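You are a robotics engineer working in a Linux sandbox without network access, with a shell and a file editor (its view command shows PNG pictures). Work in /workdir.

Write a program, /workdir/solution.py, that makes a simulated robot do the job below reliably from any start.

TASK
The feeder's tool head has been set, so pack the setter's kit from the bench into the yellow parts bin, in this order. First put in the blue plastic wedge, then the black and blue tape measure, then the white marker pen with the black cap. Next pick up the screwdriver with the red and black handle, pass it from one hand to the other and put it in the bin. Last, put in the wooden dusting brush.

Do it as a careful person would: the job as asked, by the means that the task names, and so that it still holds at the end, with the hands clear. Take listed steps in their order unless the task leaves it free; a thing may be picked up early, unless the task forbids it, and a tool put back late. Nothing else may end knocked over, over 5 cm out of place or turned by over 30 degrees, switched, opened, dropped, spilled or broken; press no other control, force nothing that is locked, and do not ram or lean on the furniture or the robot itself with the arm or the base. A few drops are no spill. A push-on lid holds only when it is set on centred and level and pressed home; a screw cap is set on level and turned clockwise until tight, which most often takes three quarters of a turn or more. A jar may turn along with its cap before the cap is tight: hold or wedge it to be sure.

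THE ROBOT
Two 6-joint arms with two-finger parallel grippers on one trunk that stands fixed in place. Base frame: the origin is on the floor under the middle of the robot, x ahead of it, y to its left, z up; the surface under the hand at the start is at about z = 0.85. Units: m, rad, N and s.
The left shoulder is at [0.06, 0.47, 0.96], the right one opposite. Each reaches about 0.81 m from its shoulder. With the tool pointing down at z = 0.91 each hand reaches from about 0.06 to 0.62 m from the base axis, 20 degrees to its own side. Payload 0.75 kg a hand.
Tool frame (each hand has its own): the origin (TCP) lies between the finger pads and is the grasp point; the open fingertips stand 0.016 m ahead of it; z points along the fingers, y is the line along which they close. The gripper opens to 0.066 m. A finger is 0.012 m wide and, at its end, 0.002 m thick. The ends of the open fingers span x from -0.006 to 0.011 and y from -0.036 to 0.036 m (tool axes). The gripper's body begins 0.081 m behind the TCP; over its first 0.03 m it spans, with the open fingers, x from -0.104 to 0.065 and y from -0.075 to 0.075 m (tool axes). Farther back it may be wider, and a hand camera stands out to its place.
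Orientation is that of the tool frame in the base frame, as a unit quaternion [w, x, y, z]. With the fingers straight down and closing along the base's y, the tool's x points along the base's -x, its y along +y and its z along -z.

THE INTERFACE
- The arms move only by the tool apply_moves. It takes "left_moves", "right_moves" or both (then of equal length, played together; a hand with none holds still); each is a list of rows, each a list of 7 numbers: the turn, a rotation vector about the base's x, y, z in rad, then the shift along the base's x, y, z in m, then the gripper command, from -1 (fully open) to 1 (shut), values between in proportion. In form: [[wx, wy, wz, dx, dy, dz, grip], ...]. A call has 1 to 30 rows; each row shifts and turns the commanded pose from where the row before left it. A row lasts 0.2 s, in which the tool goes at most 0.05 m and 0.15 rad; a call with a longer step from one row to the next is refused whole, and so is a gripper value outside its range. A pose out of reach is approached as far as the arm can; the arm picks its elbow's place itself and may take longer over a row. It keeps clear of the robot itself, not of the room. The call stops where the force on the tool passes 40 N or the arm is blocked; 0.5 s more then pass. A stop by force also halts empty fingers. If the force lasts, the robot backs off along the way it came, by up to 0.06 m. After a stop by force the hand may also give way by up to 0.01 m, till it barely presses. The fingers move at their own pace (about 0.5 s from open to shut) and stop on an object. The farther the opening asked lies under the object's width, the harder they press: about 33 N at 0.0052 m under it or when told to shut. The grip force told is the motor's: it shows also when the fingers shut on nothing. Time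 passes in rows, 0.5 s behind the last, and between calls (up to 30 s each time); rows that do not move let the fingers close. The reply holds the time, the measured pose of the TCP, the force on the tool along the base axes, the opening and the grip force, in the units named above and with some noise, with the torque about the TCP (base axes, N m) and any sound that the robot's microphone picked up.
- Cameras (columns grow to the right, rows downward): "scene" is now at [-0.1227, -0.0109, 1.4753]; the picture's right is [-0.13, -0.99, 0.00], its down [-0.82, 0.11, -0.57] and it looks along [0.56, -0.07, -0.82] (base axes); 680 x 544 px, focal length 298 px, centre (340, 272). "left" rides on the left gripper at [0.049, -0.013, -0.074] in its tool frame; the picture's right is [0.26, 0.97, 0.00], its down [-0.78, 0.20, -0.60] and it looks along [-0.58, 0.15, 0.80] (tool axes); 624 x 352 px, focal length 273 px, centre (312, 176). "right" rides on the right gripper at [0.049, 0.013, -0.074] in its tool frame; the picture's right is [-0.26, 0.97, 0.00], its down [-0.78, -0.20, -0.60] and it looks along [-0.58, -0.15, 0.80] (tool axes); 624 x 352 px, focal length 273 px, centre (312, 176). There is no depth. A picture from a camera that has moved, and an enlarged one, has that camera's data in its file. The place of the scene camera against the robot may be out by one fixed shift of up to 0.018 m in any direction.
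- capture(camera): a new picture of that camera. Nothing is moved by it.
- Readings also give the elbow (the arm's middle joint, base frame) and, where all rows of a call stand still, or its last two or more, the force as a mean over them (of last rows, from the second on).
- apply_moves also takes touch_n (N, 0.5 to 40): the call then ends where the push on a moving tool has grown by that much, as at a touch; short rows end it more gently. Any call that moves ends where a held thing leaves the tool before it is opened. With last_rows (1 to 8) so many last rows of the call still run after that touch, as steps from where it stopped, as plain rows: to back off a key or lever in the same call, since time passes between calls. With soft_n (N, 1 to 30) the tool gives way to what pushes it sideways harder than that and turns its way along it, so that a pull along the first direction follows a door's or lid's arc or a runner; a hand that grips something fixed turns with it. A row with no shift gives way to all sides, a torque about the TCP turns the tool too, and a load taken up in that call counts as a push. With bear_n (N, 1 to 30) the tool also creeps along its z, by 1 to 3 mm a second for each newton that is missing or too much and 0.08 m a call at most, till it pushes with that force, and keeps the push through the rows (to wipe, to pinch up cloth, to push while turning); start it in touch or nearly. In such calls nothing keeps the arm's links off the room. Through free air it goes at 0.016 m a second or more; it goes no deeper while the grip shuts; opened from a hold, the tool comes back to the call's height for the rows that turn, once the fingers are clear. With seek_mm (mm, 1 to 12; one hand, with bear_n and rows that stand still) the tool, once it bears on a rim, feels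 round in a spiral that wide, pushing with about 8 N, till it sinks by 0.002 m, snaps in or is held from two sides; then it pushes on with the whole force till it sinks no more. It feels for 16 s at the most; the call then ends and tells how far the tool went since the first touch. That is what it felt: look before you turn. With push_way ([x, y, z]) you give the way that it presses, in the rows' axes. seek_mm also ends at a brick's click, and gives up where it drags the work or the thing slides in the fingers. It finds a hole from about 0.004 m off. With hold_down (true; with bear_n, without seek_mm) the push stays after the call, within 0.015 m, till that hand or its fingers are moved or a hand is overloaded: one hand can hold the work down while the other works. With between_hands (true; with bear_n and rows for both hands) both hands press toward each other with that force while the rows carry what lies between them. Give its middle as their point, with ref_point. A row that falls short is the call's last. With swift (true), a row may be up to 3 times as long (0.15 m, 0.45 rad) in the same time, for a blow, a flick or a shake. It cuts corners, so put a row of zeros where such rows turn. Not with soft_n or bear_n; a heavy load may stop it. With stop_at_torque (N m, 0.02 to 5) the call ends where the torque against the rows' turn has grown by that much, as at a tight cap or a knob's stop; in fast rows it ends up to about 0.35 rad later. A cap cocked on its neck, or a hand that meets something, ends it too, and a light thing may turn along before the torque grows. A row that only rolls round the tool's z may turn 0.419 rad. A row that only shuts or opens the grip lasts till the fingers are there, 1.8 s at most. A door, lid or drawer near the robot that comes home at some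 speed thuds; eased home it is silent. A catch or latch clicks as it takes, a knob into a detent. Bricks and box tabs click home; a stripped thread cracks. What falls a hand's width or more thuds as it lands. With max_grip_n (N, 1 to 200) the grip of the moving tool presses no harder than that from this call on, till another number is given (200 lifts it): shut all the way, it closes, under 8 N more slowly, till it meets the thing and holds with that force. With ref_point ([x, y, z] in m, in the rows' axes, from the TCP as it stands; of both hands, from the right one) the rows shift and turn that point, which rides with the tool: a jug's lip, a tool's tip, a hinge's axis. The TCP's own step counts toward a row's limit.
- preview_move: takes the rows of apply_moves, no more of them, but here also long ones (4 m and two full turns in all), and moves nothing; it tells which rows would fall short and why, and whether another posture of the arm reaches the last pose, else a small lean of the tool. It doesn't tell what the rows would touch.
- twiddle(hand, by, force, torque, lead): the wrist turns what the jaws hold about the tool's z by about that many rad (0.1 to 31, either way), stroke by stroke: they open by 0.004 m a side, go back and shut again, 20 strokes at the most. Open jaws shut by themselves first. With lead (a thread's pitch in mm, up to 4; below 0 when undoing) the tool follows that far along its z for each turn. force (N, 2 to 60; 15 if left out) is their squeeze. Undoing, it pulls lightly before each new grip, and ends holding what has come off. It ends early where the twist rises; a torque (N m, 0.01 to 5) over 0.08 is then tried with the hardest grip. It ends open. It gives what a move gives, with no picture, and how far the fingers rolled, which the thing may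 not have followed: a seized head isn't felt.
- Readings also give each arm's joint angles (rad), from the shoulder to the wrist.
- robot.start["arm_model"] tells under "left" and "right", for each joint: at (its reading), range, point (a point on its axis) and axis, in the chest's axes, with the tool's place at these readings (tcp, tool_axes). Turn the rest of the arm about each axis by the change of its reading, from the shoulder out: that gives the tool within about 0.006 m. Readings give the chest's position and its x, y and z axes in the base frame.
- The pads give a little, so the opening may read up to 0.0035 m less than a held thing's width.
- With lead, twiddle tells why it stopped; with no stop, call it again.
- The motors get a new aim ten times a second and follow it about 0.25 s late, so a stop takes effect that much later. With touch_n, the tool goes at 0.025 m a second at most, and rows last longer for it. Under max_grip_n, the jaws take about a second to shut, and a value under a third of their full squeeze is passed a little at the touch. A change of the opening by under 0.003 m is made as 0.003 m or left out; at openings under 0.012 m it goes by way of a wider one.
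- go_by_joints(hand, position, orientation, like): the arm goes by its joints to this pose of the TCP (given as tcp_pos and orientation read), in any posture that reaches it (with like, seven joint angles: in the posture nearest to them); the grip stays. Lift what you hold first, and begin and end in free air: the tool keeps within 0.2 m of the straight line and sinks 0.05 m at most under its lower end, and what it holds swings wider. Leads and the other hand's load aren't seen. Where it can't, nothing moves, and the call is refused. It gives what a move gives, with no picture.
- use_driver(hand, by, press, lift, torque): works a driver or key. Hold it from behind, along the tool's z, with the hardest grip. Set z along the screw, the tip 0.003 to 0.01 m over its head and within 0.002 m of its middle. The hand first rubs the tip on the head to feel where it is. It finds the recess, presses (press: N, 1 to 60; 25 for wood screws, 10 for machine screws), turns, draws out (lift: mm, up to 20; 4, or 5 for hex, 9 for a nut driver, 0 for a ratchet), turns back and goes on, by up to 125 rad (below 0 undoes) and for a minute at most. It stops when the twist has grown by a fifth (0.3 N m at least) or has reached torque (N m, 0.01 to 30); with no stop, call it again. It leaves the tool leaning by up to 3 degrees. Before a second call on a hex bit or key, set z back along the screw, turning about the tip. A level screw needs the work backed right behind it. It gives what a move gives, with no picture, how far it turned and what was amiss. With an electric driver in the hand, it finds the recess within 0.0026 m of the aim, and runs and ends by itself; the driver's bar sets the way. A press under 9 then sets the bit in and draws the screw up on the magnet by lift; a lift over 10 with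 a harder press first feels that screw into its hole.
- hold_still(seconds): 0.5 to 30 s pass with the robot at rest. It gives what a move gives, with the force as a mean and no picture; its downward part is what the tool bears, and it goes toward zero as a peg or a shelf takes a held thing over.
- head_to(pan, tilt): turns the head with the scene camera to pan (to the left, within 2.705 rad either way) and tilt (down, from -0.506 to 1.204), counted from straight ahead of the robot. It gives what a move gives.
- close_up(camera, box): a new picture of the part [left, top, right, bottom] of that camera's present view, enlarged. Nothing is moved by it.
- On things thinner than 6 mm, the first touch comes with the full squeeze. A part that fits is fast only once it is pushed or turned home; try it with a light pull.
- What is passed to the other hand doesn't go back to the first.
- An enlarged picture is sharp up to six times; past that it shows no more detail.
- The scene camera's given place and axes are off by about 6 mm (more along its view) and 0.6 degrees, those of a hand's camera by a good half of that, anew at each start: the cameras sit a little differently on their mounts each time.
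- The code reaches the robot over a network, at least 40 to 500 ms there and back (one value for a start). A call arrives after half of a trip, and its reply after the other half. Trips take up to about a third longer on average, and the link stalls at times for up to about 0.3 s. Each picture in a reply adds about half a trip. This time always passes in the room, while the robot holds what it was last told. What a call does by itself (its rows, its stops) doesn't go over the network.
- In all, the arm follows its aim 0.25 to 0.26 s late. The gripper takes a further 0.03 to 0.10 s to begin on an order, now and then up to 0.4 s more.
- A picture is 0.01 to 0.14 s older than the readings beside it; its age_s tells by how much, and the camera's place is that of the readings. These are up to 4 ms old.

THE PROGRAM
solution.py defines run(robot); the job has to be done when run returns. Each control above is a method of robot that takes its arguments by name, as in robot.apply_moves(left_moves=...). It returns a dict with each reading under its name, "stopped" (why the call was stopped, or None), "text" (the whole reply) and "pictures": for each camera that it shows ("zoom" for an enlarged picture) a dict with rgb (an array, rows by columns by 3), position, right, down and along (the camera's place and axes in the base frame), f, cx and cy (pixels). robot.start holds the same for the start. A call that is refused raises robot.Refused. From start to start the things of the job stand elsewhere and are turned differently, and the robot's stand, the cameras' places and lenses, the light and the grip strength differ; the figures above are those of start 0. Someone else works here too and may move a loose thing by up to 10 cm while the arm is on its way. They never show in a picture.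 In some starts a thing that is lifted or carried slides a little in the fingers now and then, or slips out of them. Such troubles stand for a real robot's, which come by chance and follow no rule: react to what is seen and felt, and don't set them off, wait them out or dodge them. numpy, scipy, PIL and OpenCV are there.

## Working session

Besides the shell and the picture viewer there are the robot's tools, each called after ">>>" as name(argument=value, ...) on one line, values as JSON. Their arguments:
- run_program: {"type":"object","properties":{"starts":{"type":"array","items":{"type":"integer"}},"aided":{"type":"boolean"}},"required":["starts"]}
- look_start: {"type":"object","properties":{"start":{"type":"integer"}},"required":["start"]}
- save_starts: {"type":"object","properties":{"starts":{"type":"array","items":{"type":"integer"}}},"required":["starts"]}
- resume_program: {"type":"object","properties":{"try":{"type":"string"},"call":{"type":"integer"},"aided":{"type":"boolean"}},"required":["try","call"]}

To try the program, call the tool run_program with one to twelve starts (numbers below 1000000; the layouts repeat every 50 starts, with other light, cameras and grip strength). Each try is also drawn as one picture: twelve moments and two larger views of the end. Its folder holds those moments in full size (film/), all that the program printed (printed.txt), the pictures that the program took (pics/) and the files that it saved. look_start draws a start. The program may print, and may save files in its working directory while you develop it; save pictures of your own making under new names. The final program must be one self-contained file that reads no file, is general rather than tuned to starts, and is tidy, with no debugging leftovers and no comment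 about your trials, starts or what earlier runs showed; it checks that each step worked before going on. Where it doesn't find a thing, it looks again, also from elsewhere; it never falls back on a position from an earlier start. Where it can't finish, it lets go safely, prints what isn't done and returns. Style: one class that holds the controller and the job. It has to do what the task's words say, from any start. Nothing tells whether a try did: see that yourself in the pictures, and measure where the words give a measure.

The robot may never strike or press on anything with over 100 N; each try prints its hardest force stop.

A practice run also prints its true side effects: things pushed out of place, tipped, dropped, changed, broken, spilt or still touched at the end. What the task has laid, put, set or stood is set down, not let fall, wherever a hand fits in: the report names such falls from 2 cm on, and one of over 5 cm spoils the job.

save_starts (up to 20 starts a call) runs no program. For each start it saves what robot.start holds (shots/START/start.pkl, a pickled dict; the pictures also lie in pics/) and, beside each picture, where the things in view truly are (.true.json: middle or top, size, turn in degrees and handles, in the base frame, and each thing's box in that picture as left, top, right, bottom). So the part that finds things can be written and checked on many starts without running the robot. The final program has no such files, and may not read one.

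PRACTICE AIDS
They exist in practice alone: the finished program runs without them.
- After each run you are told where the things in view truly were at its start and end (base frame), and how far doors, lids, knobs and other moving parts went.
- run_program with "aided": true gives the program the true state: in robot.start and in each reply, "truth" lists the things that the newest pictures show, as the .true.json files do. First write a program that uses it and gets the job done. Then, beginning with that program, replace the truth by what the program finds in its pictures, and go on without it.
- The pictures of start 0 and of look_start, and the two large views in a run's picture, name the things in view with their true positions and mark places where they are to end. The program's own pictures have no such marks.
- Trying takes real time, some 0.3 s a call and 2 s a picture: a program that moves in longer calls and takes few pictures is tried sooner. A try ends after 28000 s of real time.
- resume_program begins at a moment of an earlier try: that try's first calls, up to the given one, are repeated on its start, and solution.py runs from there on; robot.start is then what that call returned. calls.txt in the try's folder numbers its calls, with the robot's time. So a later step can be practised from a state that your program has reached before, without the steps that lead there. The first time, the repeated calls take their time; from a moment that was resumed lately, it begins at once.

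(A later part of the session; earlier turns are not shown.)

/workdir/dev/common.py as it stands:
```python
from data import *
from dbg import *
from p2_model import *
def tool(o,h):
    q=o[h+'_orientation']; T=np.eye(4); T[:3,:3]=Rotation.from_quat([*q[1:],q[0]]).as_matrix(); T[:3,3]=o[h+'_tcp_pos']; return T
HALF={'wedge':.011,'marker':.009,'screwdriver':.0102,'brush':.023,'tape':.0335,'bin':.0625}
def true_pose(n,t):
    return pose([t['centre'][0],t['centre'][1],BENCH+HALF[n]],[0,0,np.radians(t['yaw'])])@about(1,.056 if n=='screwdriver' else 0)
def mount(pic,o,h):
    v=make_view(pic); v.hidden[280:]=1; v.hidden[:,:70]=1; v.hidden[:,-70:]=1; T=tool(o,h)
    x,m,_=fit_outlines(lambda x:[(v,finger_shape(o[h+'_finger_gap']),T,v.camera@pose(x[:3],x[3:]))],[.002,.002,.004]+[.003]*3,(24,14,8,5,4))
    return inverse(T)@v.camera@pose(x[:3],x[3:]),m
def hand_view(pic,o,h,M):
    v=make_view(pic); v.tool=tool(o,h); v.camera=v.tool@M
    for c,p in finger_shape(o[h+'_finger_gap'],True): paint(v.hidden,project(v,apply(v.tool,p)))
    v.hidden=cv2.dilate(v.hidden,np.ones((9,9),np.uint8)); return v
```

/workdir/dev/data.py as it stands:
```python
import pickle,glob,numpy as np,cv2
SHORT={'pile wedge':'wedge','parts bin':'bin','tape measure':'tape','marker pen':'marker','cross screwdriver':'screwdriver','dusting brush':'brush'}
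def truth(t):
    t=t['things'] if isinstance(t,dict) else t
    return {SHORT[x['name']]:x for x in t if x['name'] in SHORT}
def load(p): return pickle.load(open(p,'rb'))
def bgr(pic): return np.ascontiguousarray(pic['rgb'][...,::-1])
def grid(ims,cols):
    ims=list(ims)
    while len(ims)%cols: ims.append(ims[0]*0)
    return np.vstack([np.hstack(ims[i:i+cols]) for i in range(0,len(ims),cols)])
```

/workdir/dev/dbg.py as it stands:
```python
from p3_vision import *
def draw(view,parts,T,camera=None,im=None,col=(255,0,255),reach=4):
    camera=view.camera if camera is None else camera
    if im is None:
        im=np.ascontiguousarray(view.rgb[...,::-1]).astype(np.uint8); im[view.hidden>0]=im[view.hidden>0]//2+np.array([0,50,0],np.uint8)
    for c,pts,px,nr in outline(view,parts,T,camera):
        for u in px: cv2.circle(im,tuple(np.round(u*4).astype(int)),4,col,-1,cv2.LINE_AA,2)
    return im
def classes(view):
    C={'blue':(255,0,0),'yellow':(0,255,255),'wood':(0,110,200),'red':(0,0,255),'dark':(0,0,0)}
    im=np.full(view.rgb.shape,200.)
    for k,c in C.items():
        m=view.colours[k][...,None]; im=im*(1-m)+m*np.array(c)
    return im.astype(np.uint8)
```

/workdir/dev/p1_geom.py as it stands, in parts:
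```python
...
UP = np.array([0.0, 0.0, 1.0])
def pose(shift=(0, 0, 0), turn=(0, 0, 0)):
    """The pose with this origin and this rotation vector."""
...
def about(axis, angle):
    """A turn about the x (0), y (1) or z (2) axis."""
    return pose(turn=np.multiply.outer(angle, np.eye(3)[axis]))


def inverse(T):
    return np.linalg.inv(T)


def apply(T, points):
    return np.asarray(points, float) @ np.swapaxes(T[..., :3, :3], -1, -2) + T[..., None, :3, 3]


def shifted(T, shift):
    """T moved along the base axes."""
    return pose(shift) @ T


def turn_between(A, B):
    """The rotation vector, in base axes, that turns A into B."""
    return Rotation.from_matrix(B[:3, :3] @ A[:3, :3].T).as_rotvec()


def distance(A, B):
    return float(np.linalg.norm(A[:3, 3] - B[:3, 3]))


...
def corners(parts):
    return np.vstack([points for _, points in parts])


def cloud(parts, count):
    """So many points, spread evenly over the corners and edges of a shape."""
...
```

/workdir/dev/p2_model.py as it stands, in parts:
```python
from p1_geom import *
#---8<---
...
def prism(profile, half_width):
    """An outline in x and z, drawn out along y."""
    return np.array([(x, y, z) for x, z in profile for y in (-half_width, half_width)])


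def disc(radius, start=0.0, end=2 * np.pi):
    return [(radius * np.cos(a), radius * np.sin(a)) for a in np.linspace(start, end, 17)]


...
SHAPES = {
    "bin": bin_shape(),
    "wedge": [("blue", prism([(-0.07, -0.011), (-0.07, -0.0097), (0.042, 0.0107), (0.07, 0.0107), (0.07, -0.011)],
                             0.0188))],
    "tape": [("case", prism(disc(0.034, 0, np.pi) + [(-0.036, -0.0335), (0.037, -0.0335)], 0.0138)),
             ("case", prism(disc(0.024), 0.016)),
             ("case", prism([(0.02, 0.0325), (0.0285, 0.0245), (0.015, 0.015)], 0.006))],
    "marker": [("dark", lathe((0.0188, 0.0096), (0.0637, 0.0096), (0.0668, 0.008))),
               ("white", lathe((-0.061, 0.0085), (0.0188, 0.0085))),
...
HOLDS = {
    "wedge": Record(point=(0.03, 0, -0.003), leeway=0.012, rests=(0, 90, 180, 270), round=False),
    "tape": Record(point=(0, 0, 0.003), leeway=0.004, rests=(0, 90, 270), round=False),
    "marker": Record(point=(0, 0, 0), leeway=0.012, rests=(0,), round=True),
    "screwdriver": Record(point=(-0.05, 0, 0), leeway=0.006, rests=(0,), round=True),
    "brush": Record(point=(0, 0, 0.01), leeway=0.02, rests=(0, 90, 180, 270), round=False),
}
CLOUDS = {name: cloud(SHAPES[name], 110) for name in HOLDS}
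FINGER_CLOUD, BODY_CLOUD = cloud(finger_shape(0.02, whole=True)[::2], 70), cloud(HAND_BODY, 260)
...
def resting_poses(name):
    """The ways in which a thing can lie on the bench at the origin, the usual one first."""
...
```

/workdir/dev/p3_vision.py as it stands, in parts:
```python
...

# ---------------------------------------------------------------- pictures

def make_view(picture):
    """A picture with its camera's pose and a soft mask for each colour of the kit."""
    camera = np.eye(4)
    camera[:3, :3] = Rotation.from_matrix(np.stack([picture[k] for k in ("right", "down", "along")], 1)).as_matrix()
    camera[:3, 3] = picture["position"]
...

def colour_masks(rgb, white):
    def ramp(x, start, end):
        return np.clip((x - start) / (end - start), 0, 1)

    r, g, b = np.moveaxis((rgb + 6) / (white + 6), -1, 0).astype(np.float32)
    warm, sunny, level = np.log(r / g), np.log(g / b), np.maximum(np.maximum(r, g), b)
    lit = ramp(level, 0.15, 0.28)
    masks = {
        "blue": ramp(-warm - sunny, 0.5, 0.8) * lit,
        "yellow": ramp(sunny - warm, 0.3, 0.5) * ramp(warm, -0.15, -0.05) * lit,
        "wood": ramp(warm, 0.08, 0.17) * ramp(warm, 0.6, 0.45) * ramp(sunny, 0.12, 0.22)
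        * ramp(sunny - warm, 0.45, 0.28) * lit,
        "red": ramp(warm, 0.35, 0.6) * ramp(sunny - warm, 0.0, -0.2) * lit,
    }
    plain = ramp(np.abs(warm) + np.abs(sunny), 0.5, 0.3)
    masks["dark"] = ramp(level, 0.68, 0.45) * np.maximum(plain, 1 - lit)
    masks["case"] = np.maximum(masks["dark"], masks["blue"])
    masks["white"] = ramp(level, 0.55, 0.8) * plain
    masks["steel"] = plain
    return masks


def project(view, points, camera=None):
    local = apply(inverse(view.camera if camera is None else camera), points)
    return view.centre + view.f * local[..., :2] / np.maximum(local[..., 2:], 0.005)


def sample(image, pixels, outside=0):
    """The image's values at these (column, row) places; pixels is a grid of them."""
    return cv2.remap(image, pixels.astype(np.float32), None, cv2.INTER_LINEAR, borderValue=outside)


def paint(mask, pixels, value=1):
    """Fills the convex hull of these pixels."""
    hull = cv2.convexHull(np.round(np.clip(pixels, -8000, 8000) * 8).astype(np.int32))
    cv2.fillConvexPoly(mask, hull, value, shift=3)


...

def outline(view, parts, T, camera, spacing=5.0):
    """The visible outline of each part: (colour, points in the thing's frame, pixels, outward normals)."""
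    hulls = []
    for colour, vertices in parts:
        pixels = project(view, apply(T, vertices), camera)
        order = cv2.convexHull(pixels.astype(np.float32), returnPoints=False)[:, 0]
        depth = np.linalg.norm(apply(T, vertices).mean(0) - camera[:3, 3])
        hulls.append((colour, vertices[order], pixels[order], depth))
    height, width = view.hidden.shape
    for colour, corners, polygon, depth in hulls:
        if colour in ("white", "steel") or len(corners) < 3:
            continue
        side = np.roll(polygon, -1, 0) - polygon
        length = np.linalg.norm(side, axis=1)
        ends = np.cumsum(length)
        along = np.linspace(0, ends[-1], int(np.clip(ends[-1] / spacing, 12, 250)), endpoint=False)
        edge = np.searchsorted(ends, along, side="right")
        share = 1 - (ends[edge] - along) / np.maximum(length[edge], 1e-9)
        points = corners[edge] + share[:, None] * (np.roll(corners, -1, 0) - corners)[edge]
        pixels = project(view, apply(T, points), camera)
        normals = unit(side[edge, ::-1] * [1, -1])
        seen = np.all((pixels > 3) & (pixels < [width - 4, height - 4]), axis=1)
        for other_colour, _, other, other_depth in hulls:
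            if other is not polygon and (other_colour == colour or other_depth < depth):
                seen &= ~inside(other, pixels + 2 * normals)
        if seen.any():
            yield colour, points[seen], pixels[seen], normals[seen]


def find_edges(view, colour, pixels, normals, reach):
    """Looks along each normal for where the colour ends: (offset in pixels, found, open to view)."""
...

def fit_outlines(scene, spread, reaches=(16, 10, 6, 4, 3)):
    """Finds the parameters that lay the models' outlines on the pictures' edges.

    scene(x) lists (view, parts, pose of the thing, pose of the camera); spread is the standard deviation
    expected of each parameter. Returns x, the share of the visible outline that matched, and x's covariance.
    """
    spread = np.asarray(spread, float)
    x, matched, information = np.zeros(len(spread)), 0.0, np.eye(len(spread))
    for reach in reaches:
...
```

```bash
cd /workdir/dev; cp p3_vision.py old_vision.py; python3 - <<'E'
s=open('p3_vision.py').read()
s=s.replace("from p1_geom import *","from p2_model import *")
i=s.index("def fit_outlines")
s=s[:i]+'''def fit(view, parts, guess, spread, reaches, frame=None):
    """Lays a shape's outline on the picture's edges, by a shift and a turn about the frame.

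    spread is the standard deviation expected of these six numbers; reaches tells how many pixels far the edges are
    sought, round by round. Returns the pose, its covariance, and the share of the visible outline that matched.
    """
    frame = pose(guess[:3, 3]) if frame is None else frame
    spread, x = np.asarray(spread, float), np.zeros(6)

    def placed(x):
        return frame @ pose((x * spread)[..., :3], (x * spread)[..., 3:]) @ inverse(frame) @ guess

    for reach in reaches:
        marks = [(points, pixels, normals, *find_edges(view, colour, pixels, normals, reach))
                 for colour, points, pixels, normals in outline(view, parts, placed(x))]
        if sum(mark[4].sum() for mark in marks) < 8:
            return Record(pose=guess, covariance=np.diag(spread ** 2), matched=0.0)
        points, pixels, normals, offset, found, free = (np.concatenate(column) for column in zip(*marks))
        moved = project(view, apply(placed(x + 1e-3 * np.eye(6)), points[found])) - pixels[found]
        jacobian, error, step = (moved * normals[found]).sum(-1).T / 1e-3, -offset[found], np.zeros(6)
        for scale in (reach, reach / 2, reach / 3, reach / 4):
            weight = 1 / (1 + ((error + jacobian @ step) / max(scale, 1.0)) ** 2) ** 2 / (2.0 + reach / 4) ** 2
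            information = jacobian.T @ (weight[:, None] * jacobian) + np.eye(6)
            step = -np.linalg.solve(information, jacobian.T @ (weight * error) + x)
        x = x + step
    matched = (np.abs(error + jacobian @ step) < 2.5).sum() / (free | found).sum()
    return Record(pose=placed(x), covariance=np.linalg.inv(information) * np.outer(spread, spread), matched=matched)


def draw_shape(parts, T, eye, to_pixels, size):
    """For each colour of a shape, the mask of where it shows from this eye point."""
    colours, canvas = sorted({colour for colour, _ in parts}), np.zeros(size, np.uint8)
    placed = [(colour, apply(T, points)) for colour, points in parts]
    for colour, points in sorted(placed, key=lambda part: -np.linalg.norm(part[1].mean(0) - eye)):
        paint(canvas, to_pixels(points), 1 + colours.index(colour))
    return {colour: (canvas == 1 + index).astype(np.uint8) for index, colour in enumerate(colours)}


def judge(view, name, sighting):
    """Adds to a sighting how much of the thing is open to view, and how well that part agrees with the picture."""
    height, width = view.hidden.shape
    eye, parts = view.camera[:3, 3], SHAPES[name]
    masks = draw_shape(parts, sighting.pose, eye, lambda points: project(view, points), (height, width))
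    areas = [(view.colours[colour][(mask > 0) & (view.hidden == 0)], colour) for colour, mask in masks.items()]
    fills = [values.mean() for values, colour in areas if len(values) > 30 and colour != "steel"]
    sighting.shown = (sample(view.hidden, project(view, apply(sighting.pose, CLOUDS[name]))[None], 1) == 0).mean()
    sighting.quality = sighting.matched * min(fills, default=0.0) ** 0.5
    return sighting


def likely_poses(view, name, rest, places):
    """Slides drawings of a thing over the picture, laid flat on the bench, in tiles around these places.

    Returns (score, pose) for the best spot of each tile and heading.
    """
    parts, eye, level = SHAPES[name], view.camera[:3, 3], rest[2, 3]
    cell = 0.006 if name == "bin" else 0.003
    half, slack = 40, round(TILE / 2 / cell) + 2
    steps = cell * np.arange(-half - slack, half + slack + 1)
    results = []
    for place in places:
        middle = np.array([place[0], place[1], level])
        pixels = project(view, middle + np.stack(np.meshgrid(steps, steps, [0.0]), -1)[:, :, 0])
        visible = sample(view.hidden, pixels, 1) == 0
        evidence = {colour: (sample(view.colours[colour], pixels) - 0.5) * visible for colour, _ in parts}
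        if (evidence[parts[0][0]][half // 2:-half // 2, half // 2:-half // 2] > 0).sum() < 8:
            continue

        def to_cells(points):
            flat = eye + (points - eye) * (eye[2] - level) / np.maximum(eye[2] - points[:, 2:], 0.01)
            return (flat - middle)[:, :2] / cell + half

        for heading in np.radians(np.arange(0, 360, 10)):
            T = pose([place[0], place[1], 0], heading * UP) @ rest
            score = best = 0.0
            for colour, mask in draw_shape(parts, T, eye, to_cells, (2 * half + 1,) * 2).items():
                if colour != "steel":
                    around = mask if colour == "white" else cv2.dilate(mask, np.ones((7, 7), np.uint8))
                    kernel = (2.0 * mask - around).astype(np.float32) * (0.3 if colour == "white" else 1)
                    score = score + cv2.matchTemplate(evidence[colour], kernel, cv2.TM_CCORR)
                    best += np.abs(kernel).sum() / 2
            _, top, _, spot = cv2.minMaxLoc(score)
            results.append((top / best, shifted(T, [(spot[0] - slack) * cell, (spot[1] - slack) * cell, 0])))
    return results


def sight(view, name, guess, spread):
    """Fits a thing near a guessed pose and judges the fit."""
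    pixels_per_metre = view.f / np.linalg.norm(guess[:3, 3] - view.camera[:3, 3])
    reaches = np.geomspace(np.clip(pixels_per_metre * 0.012, 8, 30), 4, 6).round().astype(int)
    return judge(view, name, fit(view, SHAPES[name], guess, spread, reaches))


def search(view, name, rests, places, spread):
    """The best sighting of a thing that lies in one of these ways near one of these places, or None."""
    candidates = sorted((c for rest in rests for c in likely_poses(view, name, rest, places)), key=lambda c: -c[0])
    tried, best = [], None
    for score, T in candidates:
        if len(tried) == 8 or score < max(0.2, 0.6 * candidates[0][0]):
            break
        if all(distance(T, other) > 0.02 or np.linalg.norm(turn_between(T, other)) > 0.4 for other in tried):
            tried.append(T)
            sighting = sight(view, name, T, spread)
            sighting.merit = sighting.quality + score
            if best is None or sighting.merit > best.merit:
                best = sighting
    return best
'''
s=s.replace("def project(view, points, camera=None):\n    local = apply(inverse(view.camera if camera is None else camera), points)","def project(view, points):\n    local = apply(inverse(view.camera), points)")
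s=s.replace("def outline(view, parts, T, camera, spacing=5.0):","def outline(view, parts, T):")
s=s.replace("project(view, apply(T, vertices), camera)","project(view, apply(T, vertices))").replace("- camera[:3, 3])\n        hulls","- view.camera[:3, 3])\n        hulls").replace("ends[-1] / spacing","ends[-1] / 5").replace("project(view, apply(T, points), camera)","project(view, apply(T, points))")
s=s.replace("pictures\n\ndef make_view","pictures\n\nTILE = 0.16\n\n\ndef make_view")
open('p3_vision.py','w').write(s)
s=open('p2_model.py').read()
s=s.replace("CLOUDS = {name: cloud(SHAPES[name], 110) for name in HOLDS}","CLOUDS = {name: cloud(parts, 110) for name, parts in SHAPES.items()}")
open('p2_model.py','w').write(s)
s=open('dbg.py').read()
s=s.replace("outline(view,parts,T,camera)","outline(view,parts,T)")
open('dbg.py','w').write(s)
E
cat > t_search.py <<'E'
from common import *
import time,sys,glob
np.set_printoptions(precision=2,suppress=True,linewidth=150)
PL=[(x,y) for x in np.arange(.26,.8,TILE) for y in np.arange(-.56,.6,TILE)]
SP=[.02,.02,.01,.03,.03,.15]
for d in sorted(glob.glob('/workdir/runs/005_*')):
    L=load(d+'/log.pkl'); tr={}
    for e in L: tr.update(truth(e['truth']))
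    v=make_view(L[0]['pic']); t0=time.time()
    b=search(v,'bin',resting_poses('bin'),PL,SP)
    def err(n,s):
        P=true_pose(n,tr[n]); return '%s q%.2f m%.2f sc%.2f sh%.2f e%s y%.0f'%(n[:5],s.quality,s.matched,s.merit-s.quality,s.shown,np.round((s.pose-P)[:3,3]*1000).astype(int),np.degrees(turn_between(P,s.pose)[2]))
    fl=sight(v,'bin',b.pose@about(2,np.pi),SP)
    print(d[-8:],err('bin',b),'flip q%.2f'%fl.quality,'t%.1f'%(time.time()-t0))
    for k in (1,2):
        v=make_view(L[k]['pic']); paint(v.hidden,project(v,apply(b.pose,corners(SHAPES['bin']))))
        o=[]; t0=time.time()
        for n in HOLDS:
            s=search(v,n,resting_poses(n)[:1],PL,SP)
            if s: o.append(err(n,s))
        print('   ',k,' | '.join(o),'t%.1f'%(time.time()-t0))
E
python3 t_search.py
```

```text
5_start0 bin q0.81 m0.85 sc0.80 sh1.00 e[-8  5  1] y-0 flip q0.72 t1.5
    1 wedge q0.76 m0.83 sc0.76 sh1.00 e[-8  9  2] y0 | tape q0.43 m0.47 sc0.61 sh1.00 e[ 32 490   0] y53 | marke q0.89 m0.94 sc0.84 sh1.00 e[-9  9  2] y-1 | screw q0.12 m0.19 sc0.53 sh1.00 e[390 639   4] y0 | brush q0.96 m0.98 sc0.80 sh1.00 e[-8  9  2] y180 t4.8
    2 wedge q0.25 m0.33 sc0.42 sh1.00 e[ 387 -795   -1] y-145 | tape q0.76 m0.80 sc0.76 sh1.00 e[-3  6 -1] y-176 | marke q0.29 m0.38 sc0.64 sh1.00 e[ 356 -786    1] y-134 | screw q0.72 m0.79 sc0.82 sh1.00 e[-13   7   5] y-0 | brush q0.08 m0.24 sc0.41 sh1.00 e[ 137 -570    2] y-111 t4.7
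_start10 bin q0.87 m0.89 sc0.87 sh1.00 e[12  1  2] y-0 flip q0.78 t1.4
    1 wedge q0.74 m0.82 sc0.73 sh1.00 e[16  2  0] y-1 | tape q0.42 m0.47 sc0.58 sh1.00 e[269 501   1] y62 | marke q0.80 m0.90 sc0.80 sh1.00 e[12  3  1] y-1 | screw q0.13 m0.22 sc0.52 sh1.00 e[328 616   5] y88 | brush q0.96 m0.99 sc0.86 sh1.00 e[15  3  1] y0 t4.5
    2 wedge q0.27 m0.35 sc0.42 sh1.00 e[ 268 -737   -1] y-103 | tape q0.76 m0.87 sc0.70 sh1.00 e[ 9 -2  3] y-3 | marke q0.35 m0.45 sc0.66 sh1.00 e[ 309 -845    2] y-105 | screw q0.64 m0.71 sc0.75 sh1.00 e[ 9 -2  7] y-0 | brush q0.03 m0.22 sc0.44 sh1.00 e[ 135 -643   -3] y70 t4.9
_start12 bin q0.92 m0.95 sc0.85 sh1.00 e[-3  4  2] y0 flip q0.79 t1.4
    1 wedge q0.66 m0.73 sc0.74 sh1.00 e[-2  4  0] y-0 | tape q0.43 m0.47 sc0.52 sh1.00 e[-18 337   0] y-2 | marke q0.81 m0.87 sc0.85 sh1.00 e[-5  5  1] y0 | screw q0.13 m0.22 sc0.54 sh1.00 e[381 595   4] y-38 | brush q0.95 m0.97 sc0.84 sh1.00 e[-1  6  0] y-0 t4.7
    2 wedge q0.24 m0.32 sc0.40 sh1.00 e[ 411 -734    0] y-112 | tape q0.71 m0.79 sc0.68 sh1.00 e[ 0 -4  0] y-7 | marke q0.31 m0.41 sc0.63 sh1.00 e[ 308 -906    0] y30 | screw q0.88 m0.95 sc0.81 sh1.00 e[-4  3  5] y-0 | brush q0.06 m0.20 sc0.39 sh1.00 e[ 154 -661    3] y93 t4.6
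5_start2 bin q0.92 m0.99 sc0.83 sh1.00 e[-5 18  6] y0 flip q0.79 t1.5
    1 wedge q0.88 m0.97 sc0.63 sh0.84 e[-1 21  1] y0 | tape q0.39 m0.40 sc0.55 sh1.00 e[-235  195    0] y-31 | marke q0.87 m0.94 sc0.82 sh1.00 e[-4 22  2] y-1 | screw q0.00 m0.14 sc0.46 sh1.00 e[348 613   2] y14 | brush q0.93 m0.97 sc0.84 sh1.00 e[-2 24  2] y0 t4.5
    2 tape q0.80 m0.95 sc0.50 sh1.00 e[-4 17  3] y-2 | marke q0.34 m0.37 sc0.61 sh1.00 e[ 194 -543    1] y40 | screw q0.81 m0.89 sc0.75 sh1.00 e[-4 18  5] y0 | brush q0.06 m0.25 sc0.40 sh1.00 e[ 198 -652    2] y164 t4.6
5_start3 bin q0.86 m0.95 sc0.71 sh1.00 e[15 17 -1] y0 flip q0.73 t1.4
    1 wedge q0.90 m0.96 sc0.78 sh1.00 e[14 18 -1] y0 | tape q0.74 m0.77 sc0.70 sh1.00 e[131 387   0] y51 | marke q0.87 m0.93 sc0.83 sh1.00 e[14 19  0] y0 | brush q0.95 m0.97 sc0.85 sh1.00 e[15 18 -1] y0 t4.0
    2 tape q0.72 m0.80 sc0.72 sh1.00 e[14 21  0] y6 | marke q0.39 m0.44 sc0.61 sh1.00 e[  68 -804    0] y-171 | screw q0.58 m0.66 sc0.77 sh1.00 e[ 7 21  4] y-1 | brush q0.06 m0.25 sc0.40 sh1.00 e[ 154 -503    2] y91 t3.7
5_start5 bin q0.87 m0.92 sc0.79 sh1.00 e[-8 -2  6] y-1 flip q0.76 t1.5
    1 wedge q0.92 m0.98 sc0.79 sh1.00 e[-4  4  2] y0 | tape q0.36 m0.37 sc0.52 sh1.00 e[-121  365    0] y135 | marke q0.83 m0.90 sc0.81 sh1.00 e[-5  1  1] y-0 | screw q0.14 m0.24 sc0.54 sh1.00 e[356 491   4] y1 | brush q0.88 m0.91 sc0.82 sh1.00 e[-5  1  3] y0 t4.1
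    2 wedge q0.25 m0.34 sc0.41 sh1.00 e[ 267 -921   -1] y-39 | tape q0.79 m0.85 sc0.83 sh1.00 e[-3 -6  1] y-1 | marke q0.28 m0.38 sc0.62 sh1.00 e[ 217 -741    1] y-155 | screw q0.79 m0.87 sc0.79 sh1.00 e[-8 -3  6] y-1 | brush q0.06 m0.24 sc0.39 sh1.00 e[ 135 -492    3] y37 t4.5
5_start7 bin q0.91 m0.98 sc0.78 sh1.00 e[-10 -14   2] y0 flip q0.79 t1.5
    1 wedge q0.81 m0.88 sc0.74 sh1.00 e[-10 -12  -2] y-0 | tape q0.56 m0.60 sc0.71 sh1.00 e[ 30 625  -1] y25 | marke q0.85 m0.90 sc0.80 sh1.00 e[-11 -12   0] y0 | screw q0.13 m0.22 sc0.52 sh1.00 e[308 712   4] y110 | brush q0.94 m0.97 sc0.79 sh0.94 e[-10 -13  -2] y0 t4.1
    2 wedge q0.26 m0.35 sc0.42 sh1.00 e[ 402 -920    0] y15 | tape q0.67 m0.78 sc0.52 sh1.00 e[ -3 -16  -2] y-174 | marke q0.32 m0.41 sc0.66 sh1.00 e[ 287 -786    1] y83 | screw q0.72 m0.80 sc0.76 sh1.00 e[-10 -12   4] y1 | brush q0.02 m0.21 sc0.43 sh1.00 e[ 111 -534   -4] y63 t4.2
5_start8 bin q0.92 m0.96 sc0.87 sh1.00 e[18 -4  2] y-1 flip q0.80 t1.5
    1 wedge q0.88 m0.95 sc0.81 sh1.00 e[22  0  2] y-1 | tape q0.37 m0.37 sc0.51 sh1.00 e[-182  488    0] y-36 | marke q0.86 m0.94 sc0.80 sh1.00 e[22  1  2] y-0 | screw q0.00 m0.17 sc0.47 sh1.00 e[316 688   3] y92 | brush q0.97 m0.99 sc0.89 sh1.00 e[23 -1  1] y-0 t3.9
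    2 wedge q0.23 m0.32 sc0.31 sh1.00 e[ 378 -853    1] y141 | tape q0.74 m0.79 sc0.80 sh1.00 e[21 -4  1] y-176 | marke q0.31 m0.35 sc0.63 sh1.00 e[ 181 -782    2] y-174 | screw q0.67 m0.75 sc0.74 sh1.00 e[13 -4  4] y-1 | brush q0.05 m0.28 sc0.45 sh1.00 e[ 150 -529   -3] y40 t4.9
```

```bash
cd /workdir/dev; cat > t_show.py <<'E'
from common import *
import glob
SP=[.02,.02,.01,.03,.03,.15]
ims=[]
print(resting_poses('screwdriver')[0])
for n,key in(('tape','tape'),('screwdriver','screw')):
  for d in sorted(glob.glob('/workdir/runs/005_*')):
    L=load(d+'/log.pkl'); tr={}
    for e in L: tr.update(truth(e['truth']))
    e=[e for e in L if key in e['tag']][0]
    v=make_view(e['pic']); P=true_pose(n,tr[n])
    s=search(v,n,resting_poses(n)[:1],[P[:2,3]],SP)
    im=draw(v,SHAPES[n],s.pose)
    c=project(v,[s.pose[:3,3]])[0].astype(int); r=110 if n=='tape' else 250
    im=cv2.getRectSubPix(im,(2*r,2*r),(float(c[0]),float(c[1])))
    im=cv2.resize(im,(450,450)); cv2.putText(im,'%.2f %.2f'%(s.quality,s.matched),(5,20),0,.7,(0,0,255),2); ims.append(im)
cv2.imwrite('../tmp/a.png',grid(ims,4))
E
python3 t_show.py
```

```text
[[ 0.99843241  0.          0.05597074  0.        ]
 [ 0.          1.          0.          0.        ]
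 [-0.05597074  0.          0.99843241  0.86465435]
 [ 0.          0.          0.          1.        ]]
```

View /workdir/tmp/a.png

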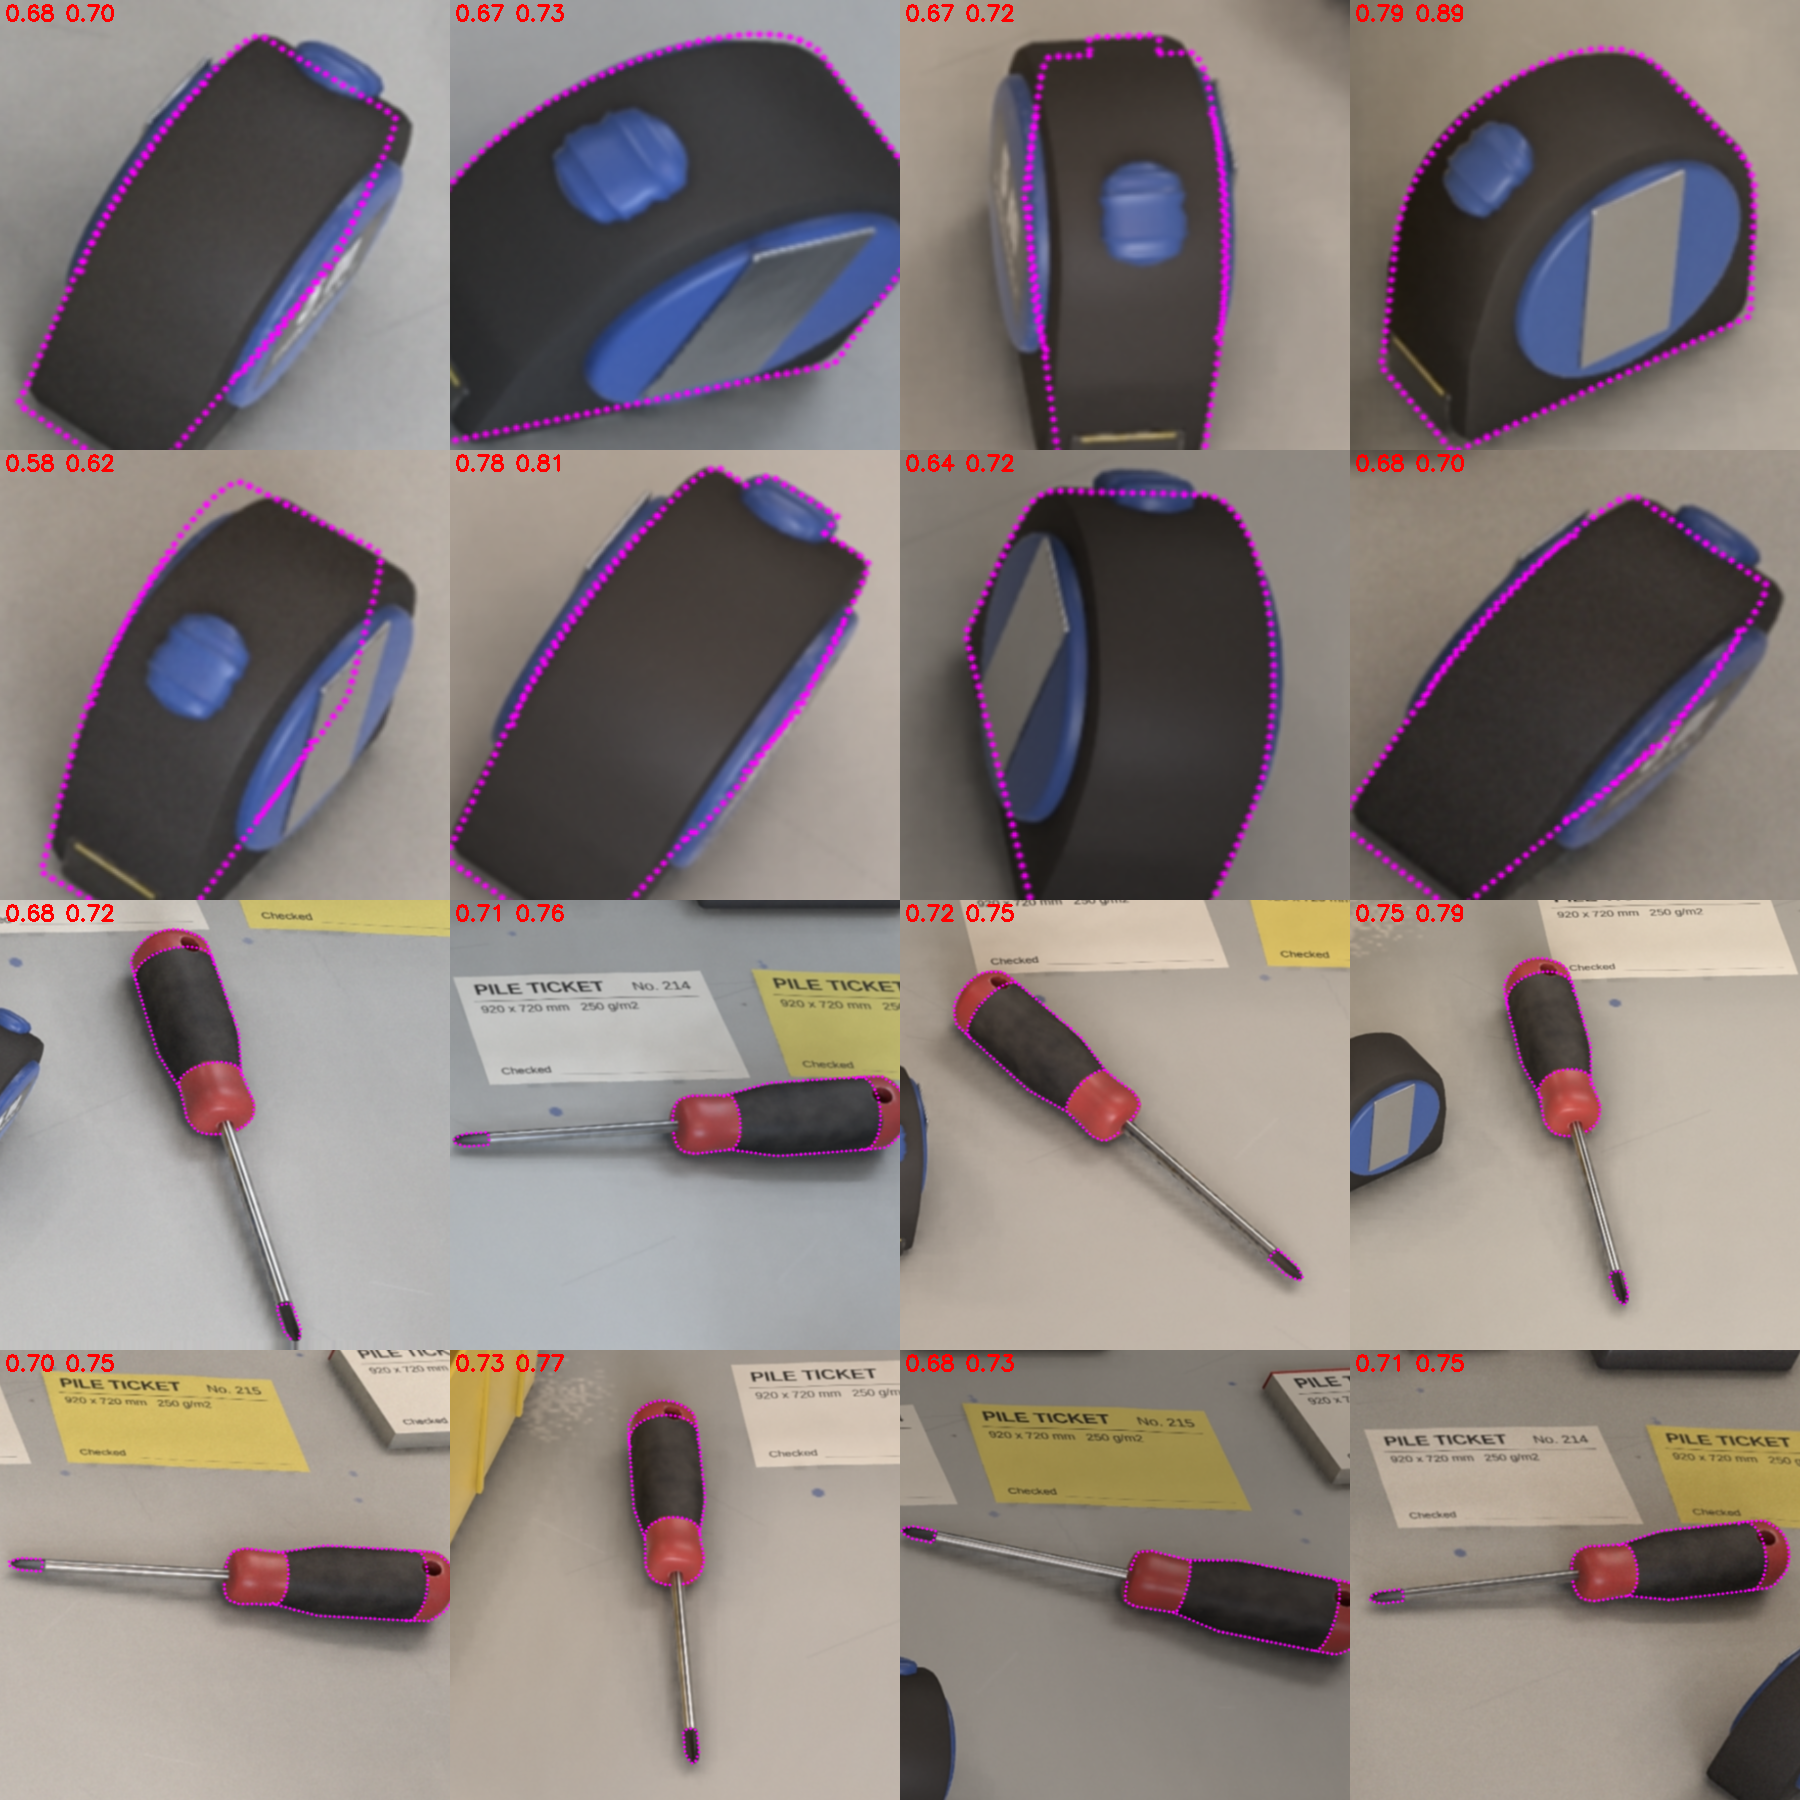

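```bash
cd /workdir/dev; python3 - <<'E'
s=open('p2_model.py').read()
i=s.index('    "tape": [("case"'); j=s.index('    "marker": [')
s=s[:i]+'''    "tape": [("dark", np.vstack([prism(disc(0.0342 - r, 0, np.pi) + [(r - 0.036, r - 0.0335), (0.037 - r, r - 0.0335)],
                                       0.0115 + r) for r in (0, 0.003)])),
             ("blue", prism(disc(0.024), 0.0008) + [0, 0.0153, 0]),
             ("blue", prism(disc(0.024), 0.0008) - [0, 0.0153, 0]),
             ("blue", prism([(0.0165, 0.0305), (0.021, 0.0318), (0.029, 0.0235), (0.028, 0.019)], 0.0058))],
'''+s[j:]
open('p2_model.py','w').write(s)
s=open('p3_vision.py').read()
s=s.replace('    masks["case"] = np.maximum(masks["dark"], masks["blue"])\n','')
s=s.replace('''def colour_masks(rgb, white):
    def ramp(x, start, end):
        return np.clip((x - start) / (end - start), 0, 1)

''','''def ramp(x, start, end):
    return np.clip((x - start) / (end - start), 0, 1)


def colour_masks(rgb, white):
''')
s=s.replace("sighting.matched * min(fills, default=0.0) ** 0.5","sighting.matched * ramp(min(fills, default=0.0), 0.1, 0.5)")
s=s.replace("""    spread, x = np.asarray(spread, float), np.zeros(6)
""","""    spread, x = np.asarray(spread, float), np.zeros(6)
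    grain = max(1.0, 0.0005 * view.f / np.linalg.norm(guess[:3, 3] - view.camera[:3, 3]))
""")
s=s.replace("max(scale, 1.0)) ** 2) ** 2 / (2.0 + reach / 4) ** 2","max(scale, grain)) ** 2) ** 2 / (2 * grain + reach / 4) ** 2").replace("step) < 2.5)","step) < 2.2 * grain)")
s=s.replace("""    reaches = np.geomspace(np.clip(pixels_per_metre * 0.012, 8, 30), 4, 6).round().astype(int)""","""    reaches = np.geomspace(np.clip(pixels_per_metre * 0.012, 8, 30), np.clip(pixels_per_metre * 0.002, 4, 7), 6)""").replace("guess, spread, reaches))\n\n\ndef search","guess, spread, reaches.round().astype(int)))\n\n\ndef search")
open('p3_vision.py','w').write(s)
s=open('common.py').read().replace("'screwdriver':.0102","'screwdriver':.0146")
open('common.py','w').write(s)
s=open('t_show.py').read().replace("r=110 if","r=170 if").replace("(('tape','tape'),('screwdriver','screw'))","(('tape','tape'),)").replace("print(resting","#")
open('t_show.py','w').write(s)
E
python3 t_show.py; python3 t_search.py | sed 's/marke.*| screw/screw/; s/| brush.*//; s/wedge.*| tape/tape/'
```

```text
5_start0 bin q0.84 m0.84 sc0.80 sh1.00 e[-8  5  1] y-0 flip q0.77 t1.4
    1 tape q0.00 m0.12 sc0.54 sh1.00 e[-127  483    0] y73 | screw q0.13 m0.17 sc0.53 sh1.00 e[390 639   0] y0 
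    2 tape q0.00 m0.43 sc0.77 sh1.00 e[-5  7  1] y6 | screw q0.79 m0.79 sc0.82 sh1.00 e[-13   7   1] y-0 
_start10 bin q0.86 m0.86 sc0.87 sh1.00 e[12  1  2] y-0 flip q0.76 t1.3
    1 tape q0.00 m0.20 sc0.55 sh1.00 e[559 713   1] y-83 | screw q0.14 m0.22 sc0.52 sh1.00 e[328 616   1] y88 
    2 tape q0.47 m0.47 sc0.72 sh1.00 e[16 -1  1] y14 | screw q0.71 m0.71 sc0.75 sh1.00 e[ 9 -2  3] y-0 
_start12 bin q0.94 m0.94 sc0.85 sh1.00 e[-3  4  2] y0 flip q0.86 t1.3
    1 tape q0.00 m0.25 sc0.56 sh1.00 e[-221  174    0] y-174 | screw q0.12 m0.20 sc0.54 sh1.00 e[381 595   0] y-38 
    2 tape q0.37 m0.54 sc0.75 sh1.00 e[ 0 -3  0] y-5 | screw q0.95 m0.95 sc0.81 sh1.00 e[-4  3  1] y-0 
5_start2 bin q0.95 m0.95 sc0.83 sh1.00 e[-5 18  6] y0 flip q0.84 t1.3
    1 tape q0.00 m0.22 sc0.57 sh1.00 e[-242  150    0] y-112 | screw q0.00 m0.12 sc0.46 sh1.00 e[348 613  -2] y14 
    2 tape q0.27 m0.39 sc0.50 sh1.00 e[ 6 26  0] y28 | screw q0.89 m0.89 sc0.75 sh1.00 e[-4 18  1] y0 
5_start3 bin q0.93 m0.93 sc0.71 sh1.00 e[15 17 -1] y0 flip q0.79 t1.4
    1 tape q0.00 m0.24 sc0.56 sh1.00 e[-113  223    0] y-131 | marke q0.93 m0.93 sc0.83 sh1.00 e[14 19  0] y0 
    2 tape q0.52 m0.52 sc0.75 sh1.00 e[15 22  1] y9 | screw q0.66 m0.66 sc0.77 sh1.00 e[ 7 21 -1] y-1 
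5_start5 bin q0.92 m0.92 sc0.79 sh1.00 e[-8 -2  6] y-1 flip q0.85 t1.5
    1 tape q0.00 m0.22 sc0.57 sh1.00 e[-128  342    0] y52 | screw q0.11 m0.20 sc0.54 sh1.00 e[356 491  -1] y1 
    2 tape q0.04 m0.56 sc0.87 sh1.00 e[-4 -6  1] y-1 | screw q0.87 m0.87 sc0.79 sh1.00 e[-8 -3  1] y-1 
5_start7 bin q0.98 m0.98 sc0.78 sh1.00 e[-10 -14   2] y0 flip q0.85 t1.4
    1 tape q0.00 m0.20 sc0.56 sh1.00 e[-187  361    0] y8 | screw q0.13 m0.20 sc0.52 sh1.00 e[308 712   0] y110 
    2 tape q0.01 m0.34 sc0.73 sh1.00 e[ -8 -24   0] y-18 | screw q0.79 m0.79 sc0.76 sh1.00 e[-10 -12   0] y1 
5_start8 bin q0.96 m0.96 sc0.87 sh1.00 e[18 -4  2] y-1 flip q0.84 t1.6
    1 tape q0.00 m0.20 sc0.54 sh1.00 e[-189  505    0] y58 | screw q0.00 m0.15 sc0.47 sh1.00 e[316 688  -2] y92 
    2 tape q0.00 m0.45 sc0.78 sh1.00 e[19 -3  1] y6 | screw q0.75 m0.75 sc0.74 sh1.00 e[13 -4  0] y-1 
```

View /workdir/tmp/a.png

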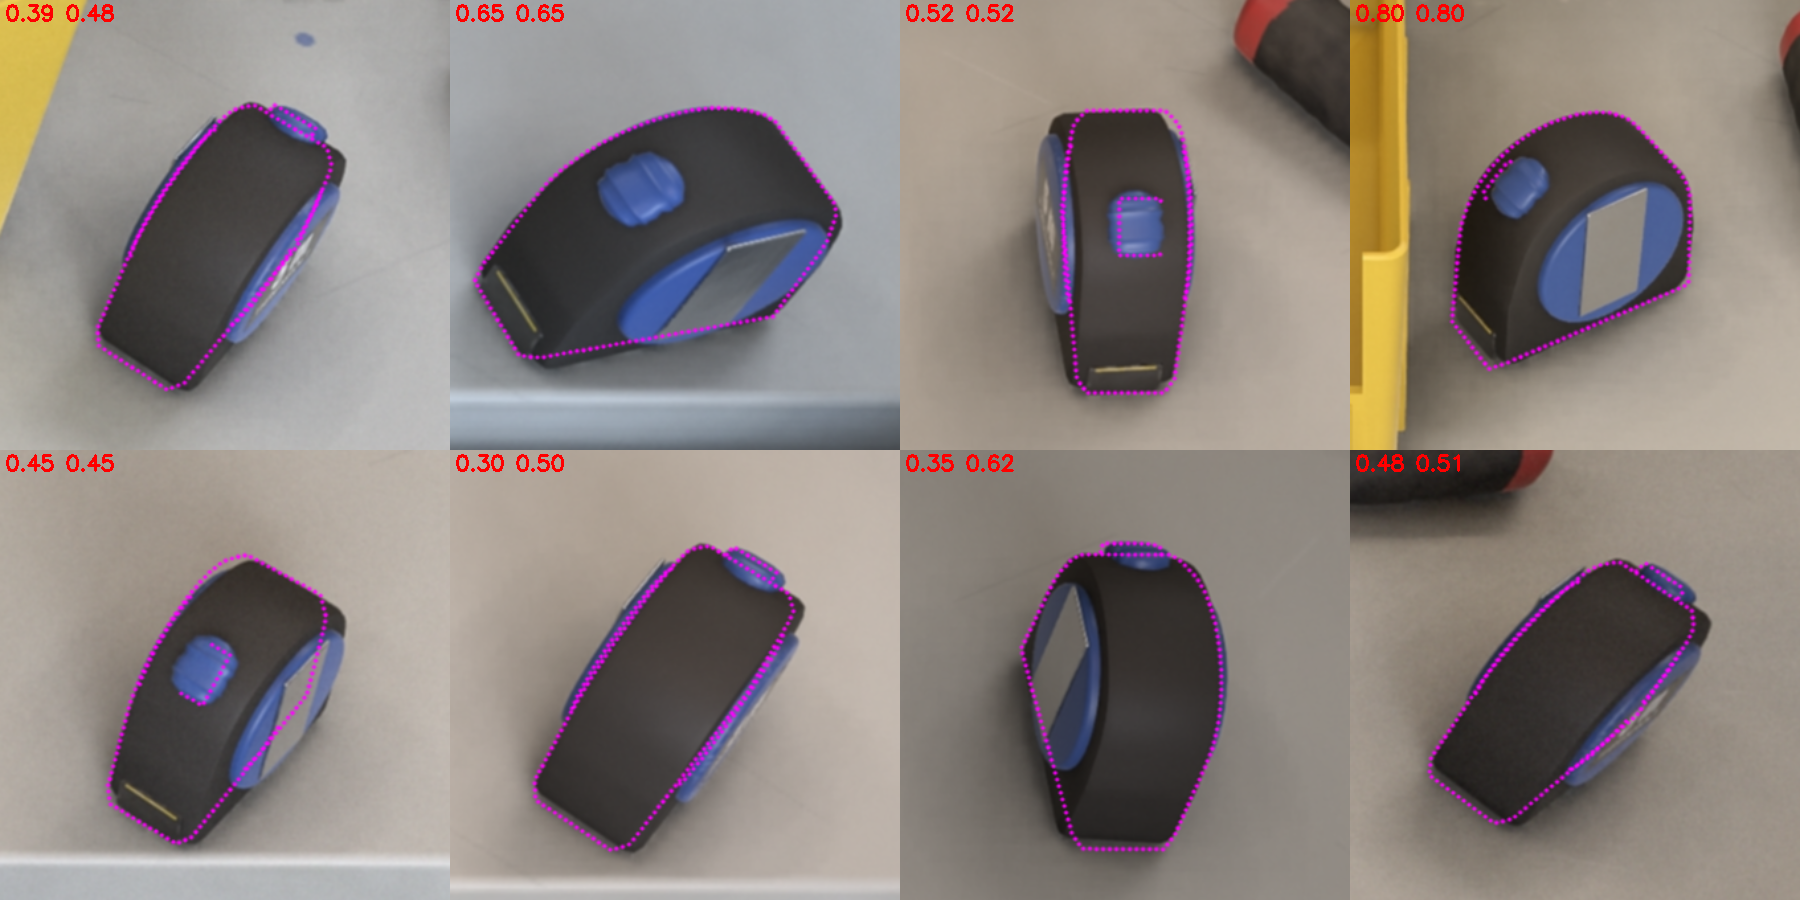

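```bash
cd /workdir/dev; python3 - <<'E'
s=open('p2_model.py').read()
i=s.index('    "tape": [("dark"'); j=s.index('    "marker": [')
s=s[:i]+'''    "tape": [("case", np.vstack([prism(disc(0.0342 - r, 0, np.pi) + [(r - 0.036, r - 0.0335), (0.037 - r, r - 0.0335)],
                                       0.012 + r) for r in (0, 0.003)])),
             ("case", prism(disc(0.0235), 0.0168)),
             ("case", prism([(0.0165, 0.0305), (0.021, 0.0322), (0.0295, 0.0238), (0.028, 0.019)], 0.0058))],
'''+s[j:]
open('p2_model.py','w').write(s)
s=open('p3_vision.py').read()
s=s.replace('    masks["white"] =','    masks["case"] = np.maximum(masks["dark"], cv2.morphologyEx(masks["blue"], cv2.MORPH_CLOSE, np.ones((25, 25))))\n    masks["white"] =')
s=s.replace('''    sighting.shown =''','''    if "case" in masks and fills:
        fills.append(20 * view.colours["blue"][(masks["case"] > 0) & (view.hidden == 0)].mean())
    sighting.shown =''')
open('p3_vision.py','w').write(s)
E
python3 t_show.py; python3 t_search.py | sed 's/marke.*| screw/screw/; s/| brush.*//; s/wedge.*| tape/tape/; s/| screw.*//' | grep tape
```

```text
    1 tape q0.48 m0.48 sc0.60 sh1.00 e[ 30 490   1] y50 
    2 tape q0.25 m0.72 sc0.75 sh1.00 e[-2  6  0] y-174 
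    1 tape q0.43 m0.43 sc0.60 sh1.00 e[269 502  -1] y-118 
    2 tape q0.77 m0.77 sc0.77 sh1.00 e[12 -2  2] y2 
    1 tape q0.48 m0.48 sc0.53 sh1.00 e[-18 337   0] y-1 
    2 tape q0.79 m0.79 sc0.73 sh1.00 e[ 0 -3  0] y-7 
    1 tape q0.36 m0.36 sc0.48 sh0.99 e[ 98 292   2] y107 
    2 tape q0.87 m0.87 sc0.56 sh1.00 e[-5 18  3] y-179 
    1 tape q0.80 m0.80 sc0.71 sh1.00 e[132 387   0] y52 | marke q0.93 m0.93 sc0.83 sh1.00 e[14 19  0] y0 
    2 tape q0.75 m0.75 sc0.73 sh1.00 e[14 22  0] y9 
    1 tape q0.00 m0.30 sc0.50 sh1.00 e[-120  365    0] y135 
    2 tape q0.35 m0.79 sc0.83 sh1.00 e[-2 -7  0] y-180 
    1 tape q0.42 m0.42 sc0.70 sh1.00 e[ 31 626  -1] y-155 
    2 tape q0.78 m0.78 sc0.52 sh1.00 e[ -4 -15  -1] y5 
    1 tape q0.00 m0.35 sc0.49 sh1.00 e[-181  489    0] y-36 
    2 tape q0.38 m0.77 sc0.77 sh1.00 e[21 -5  1] y-175 
```

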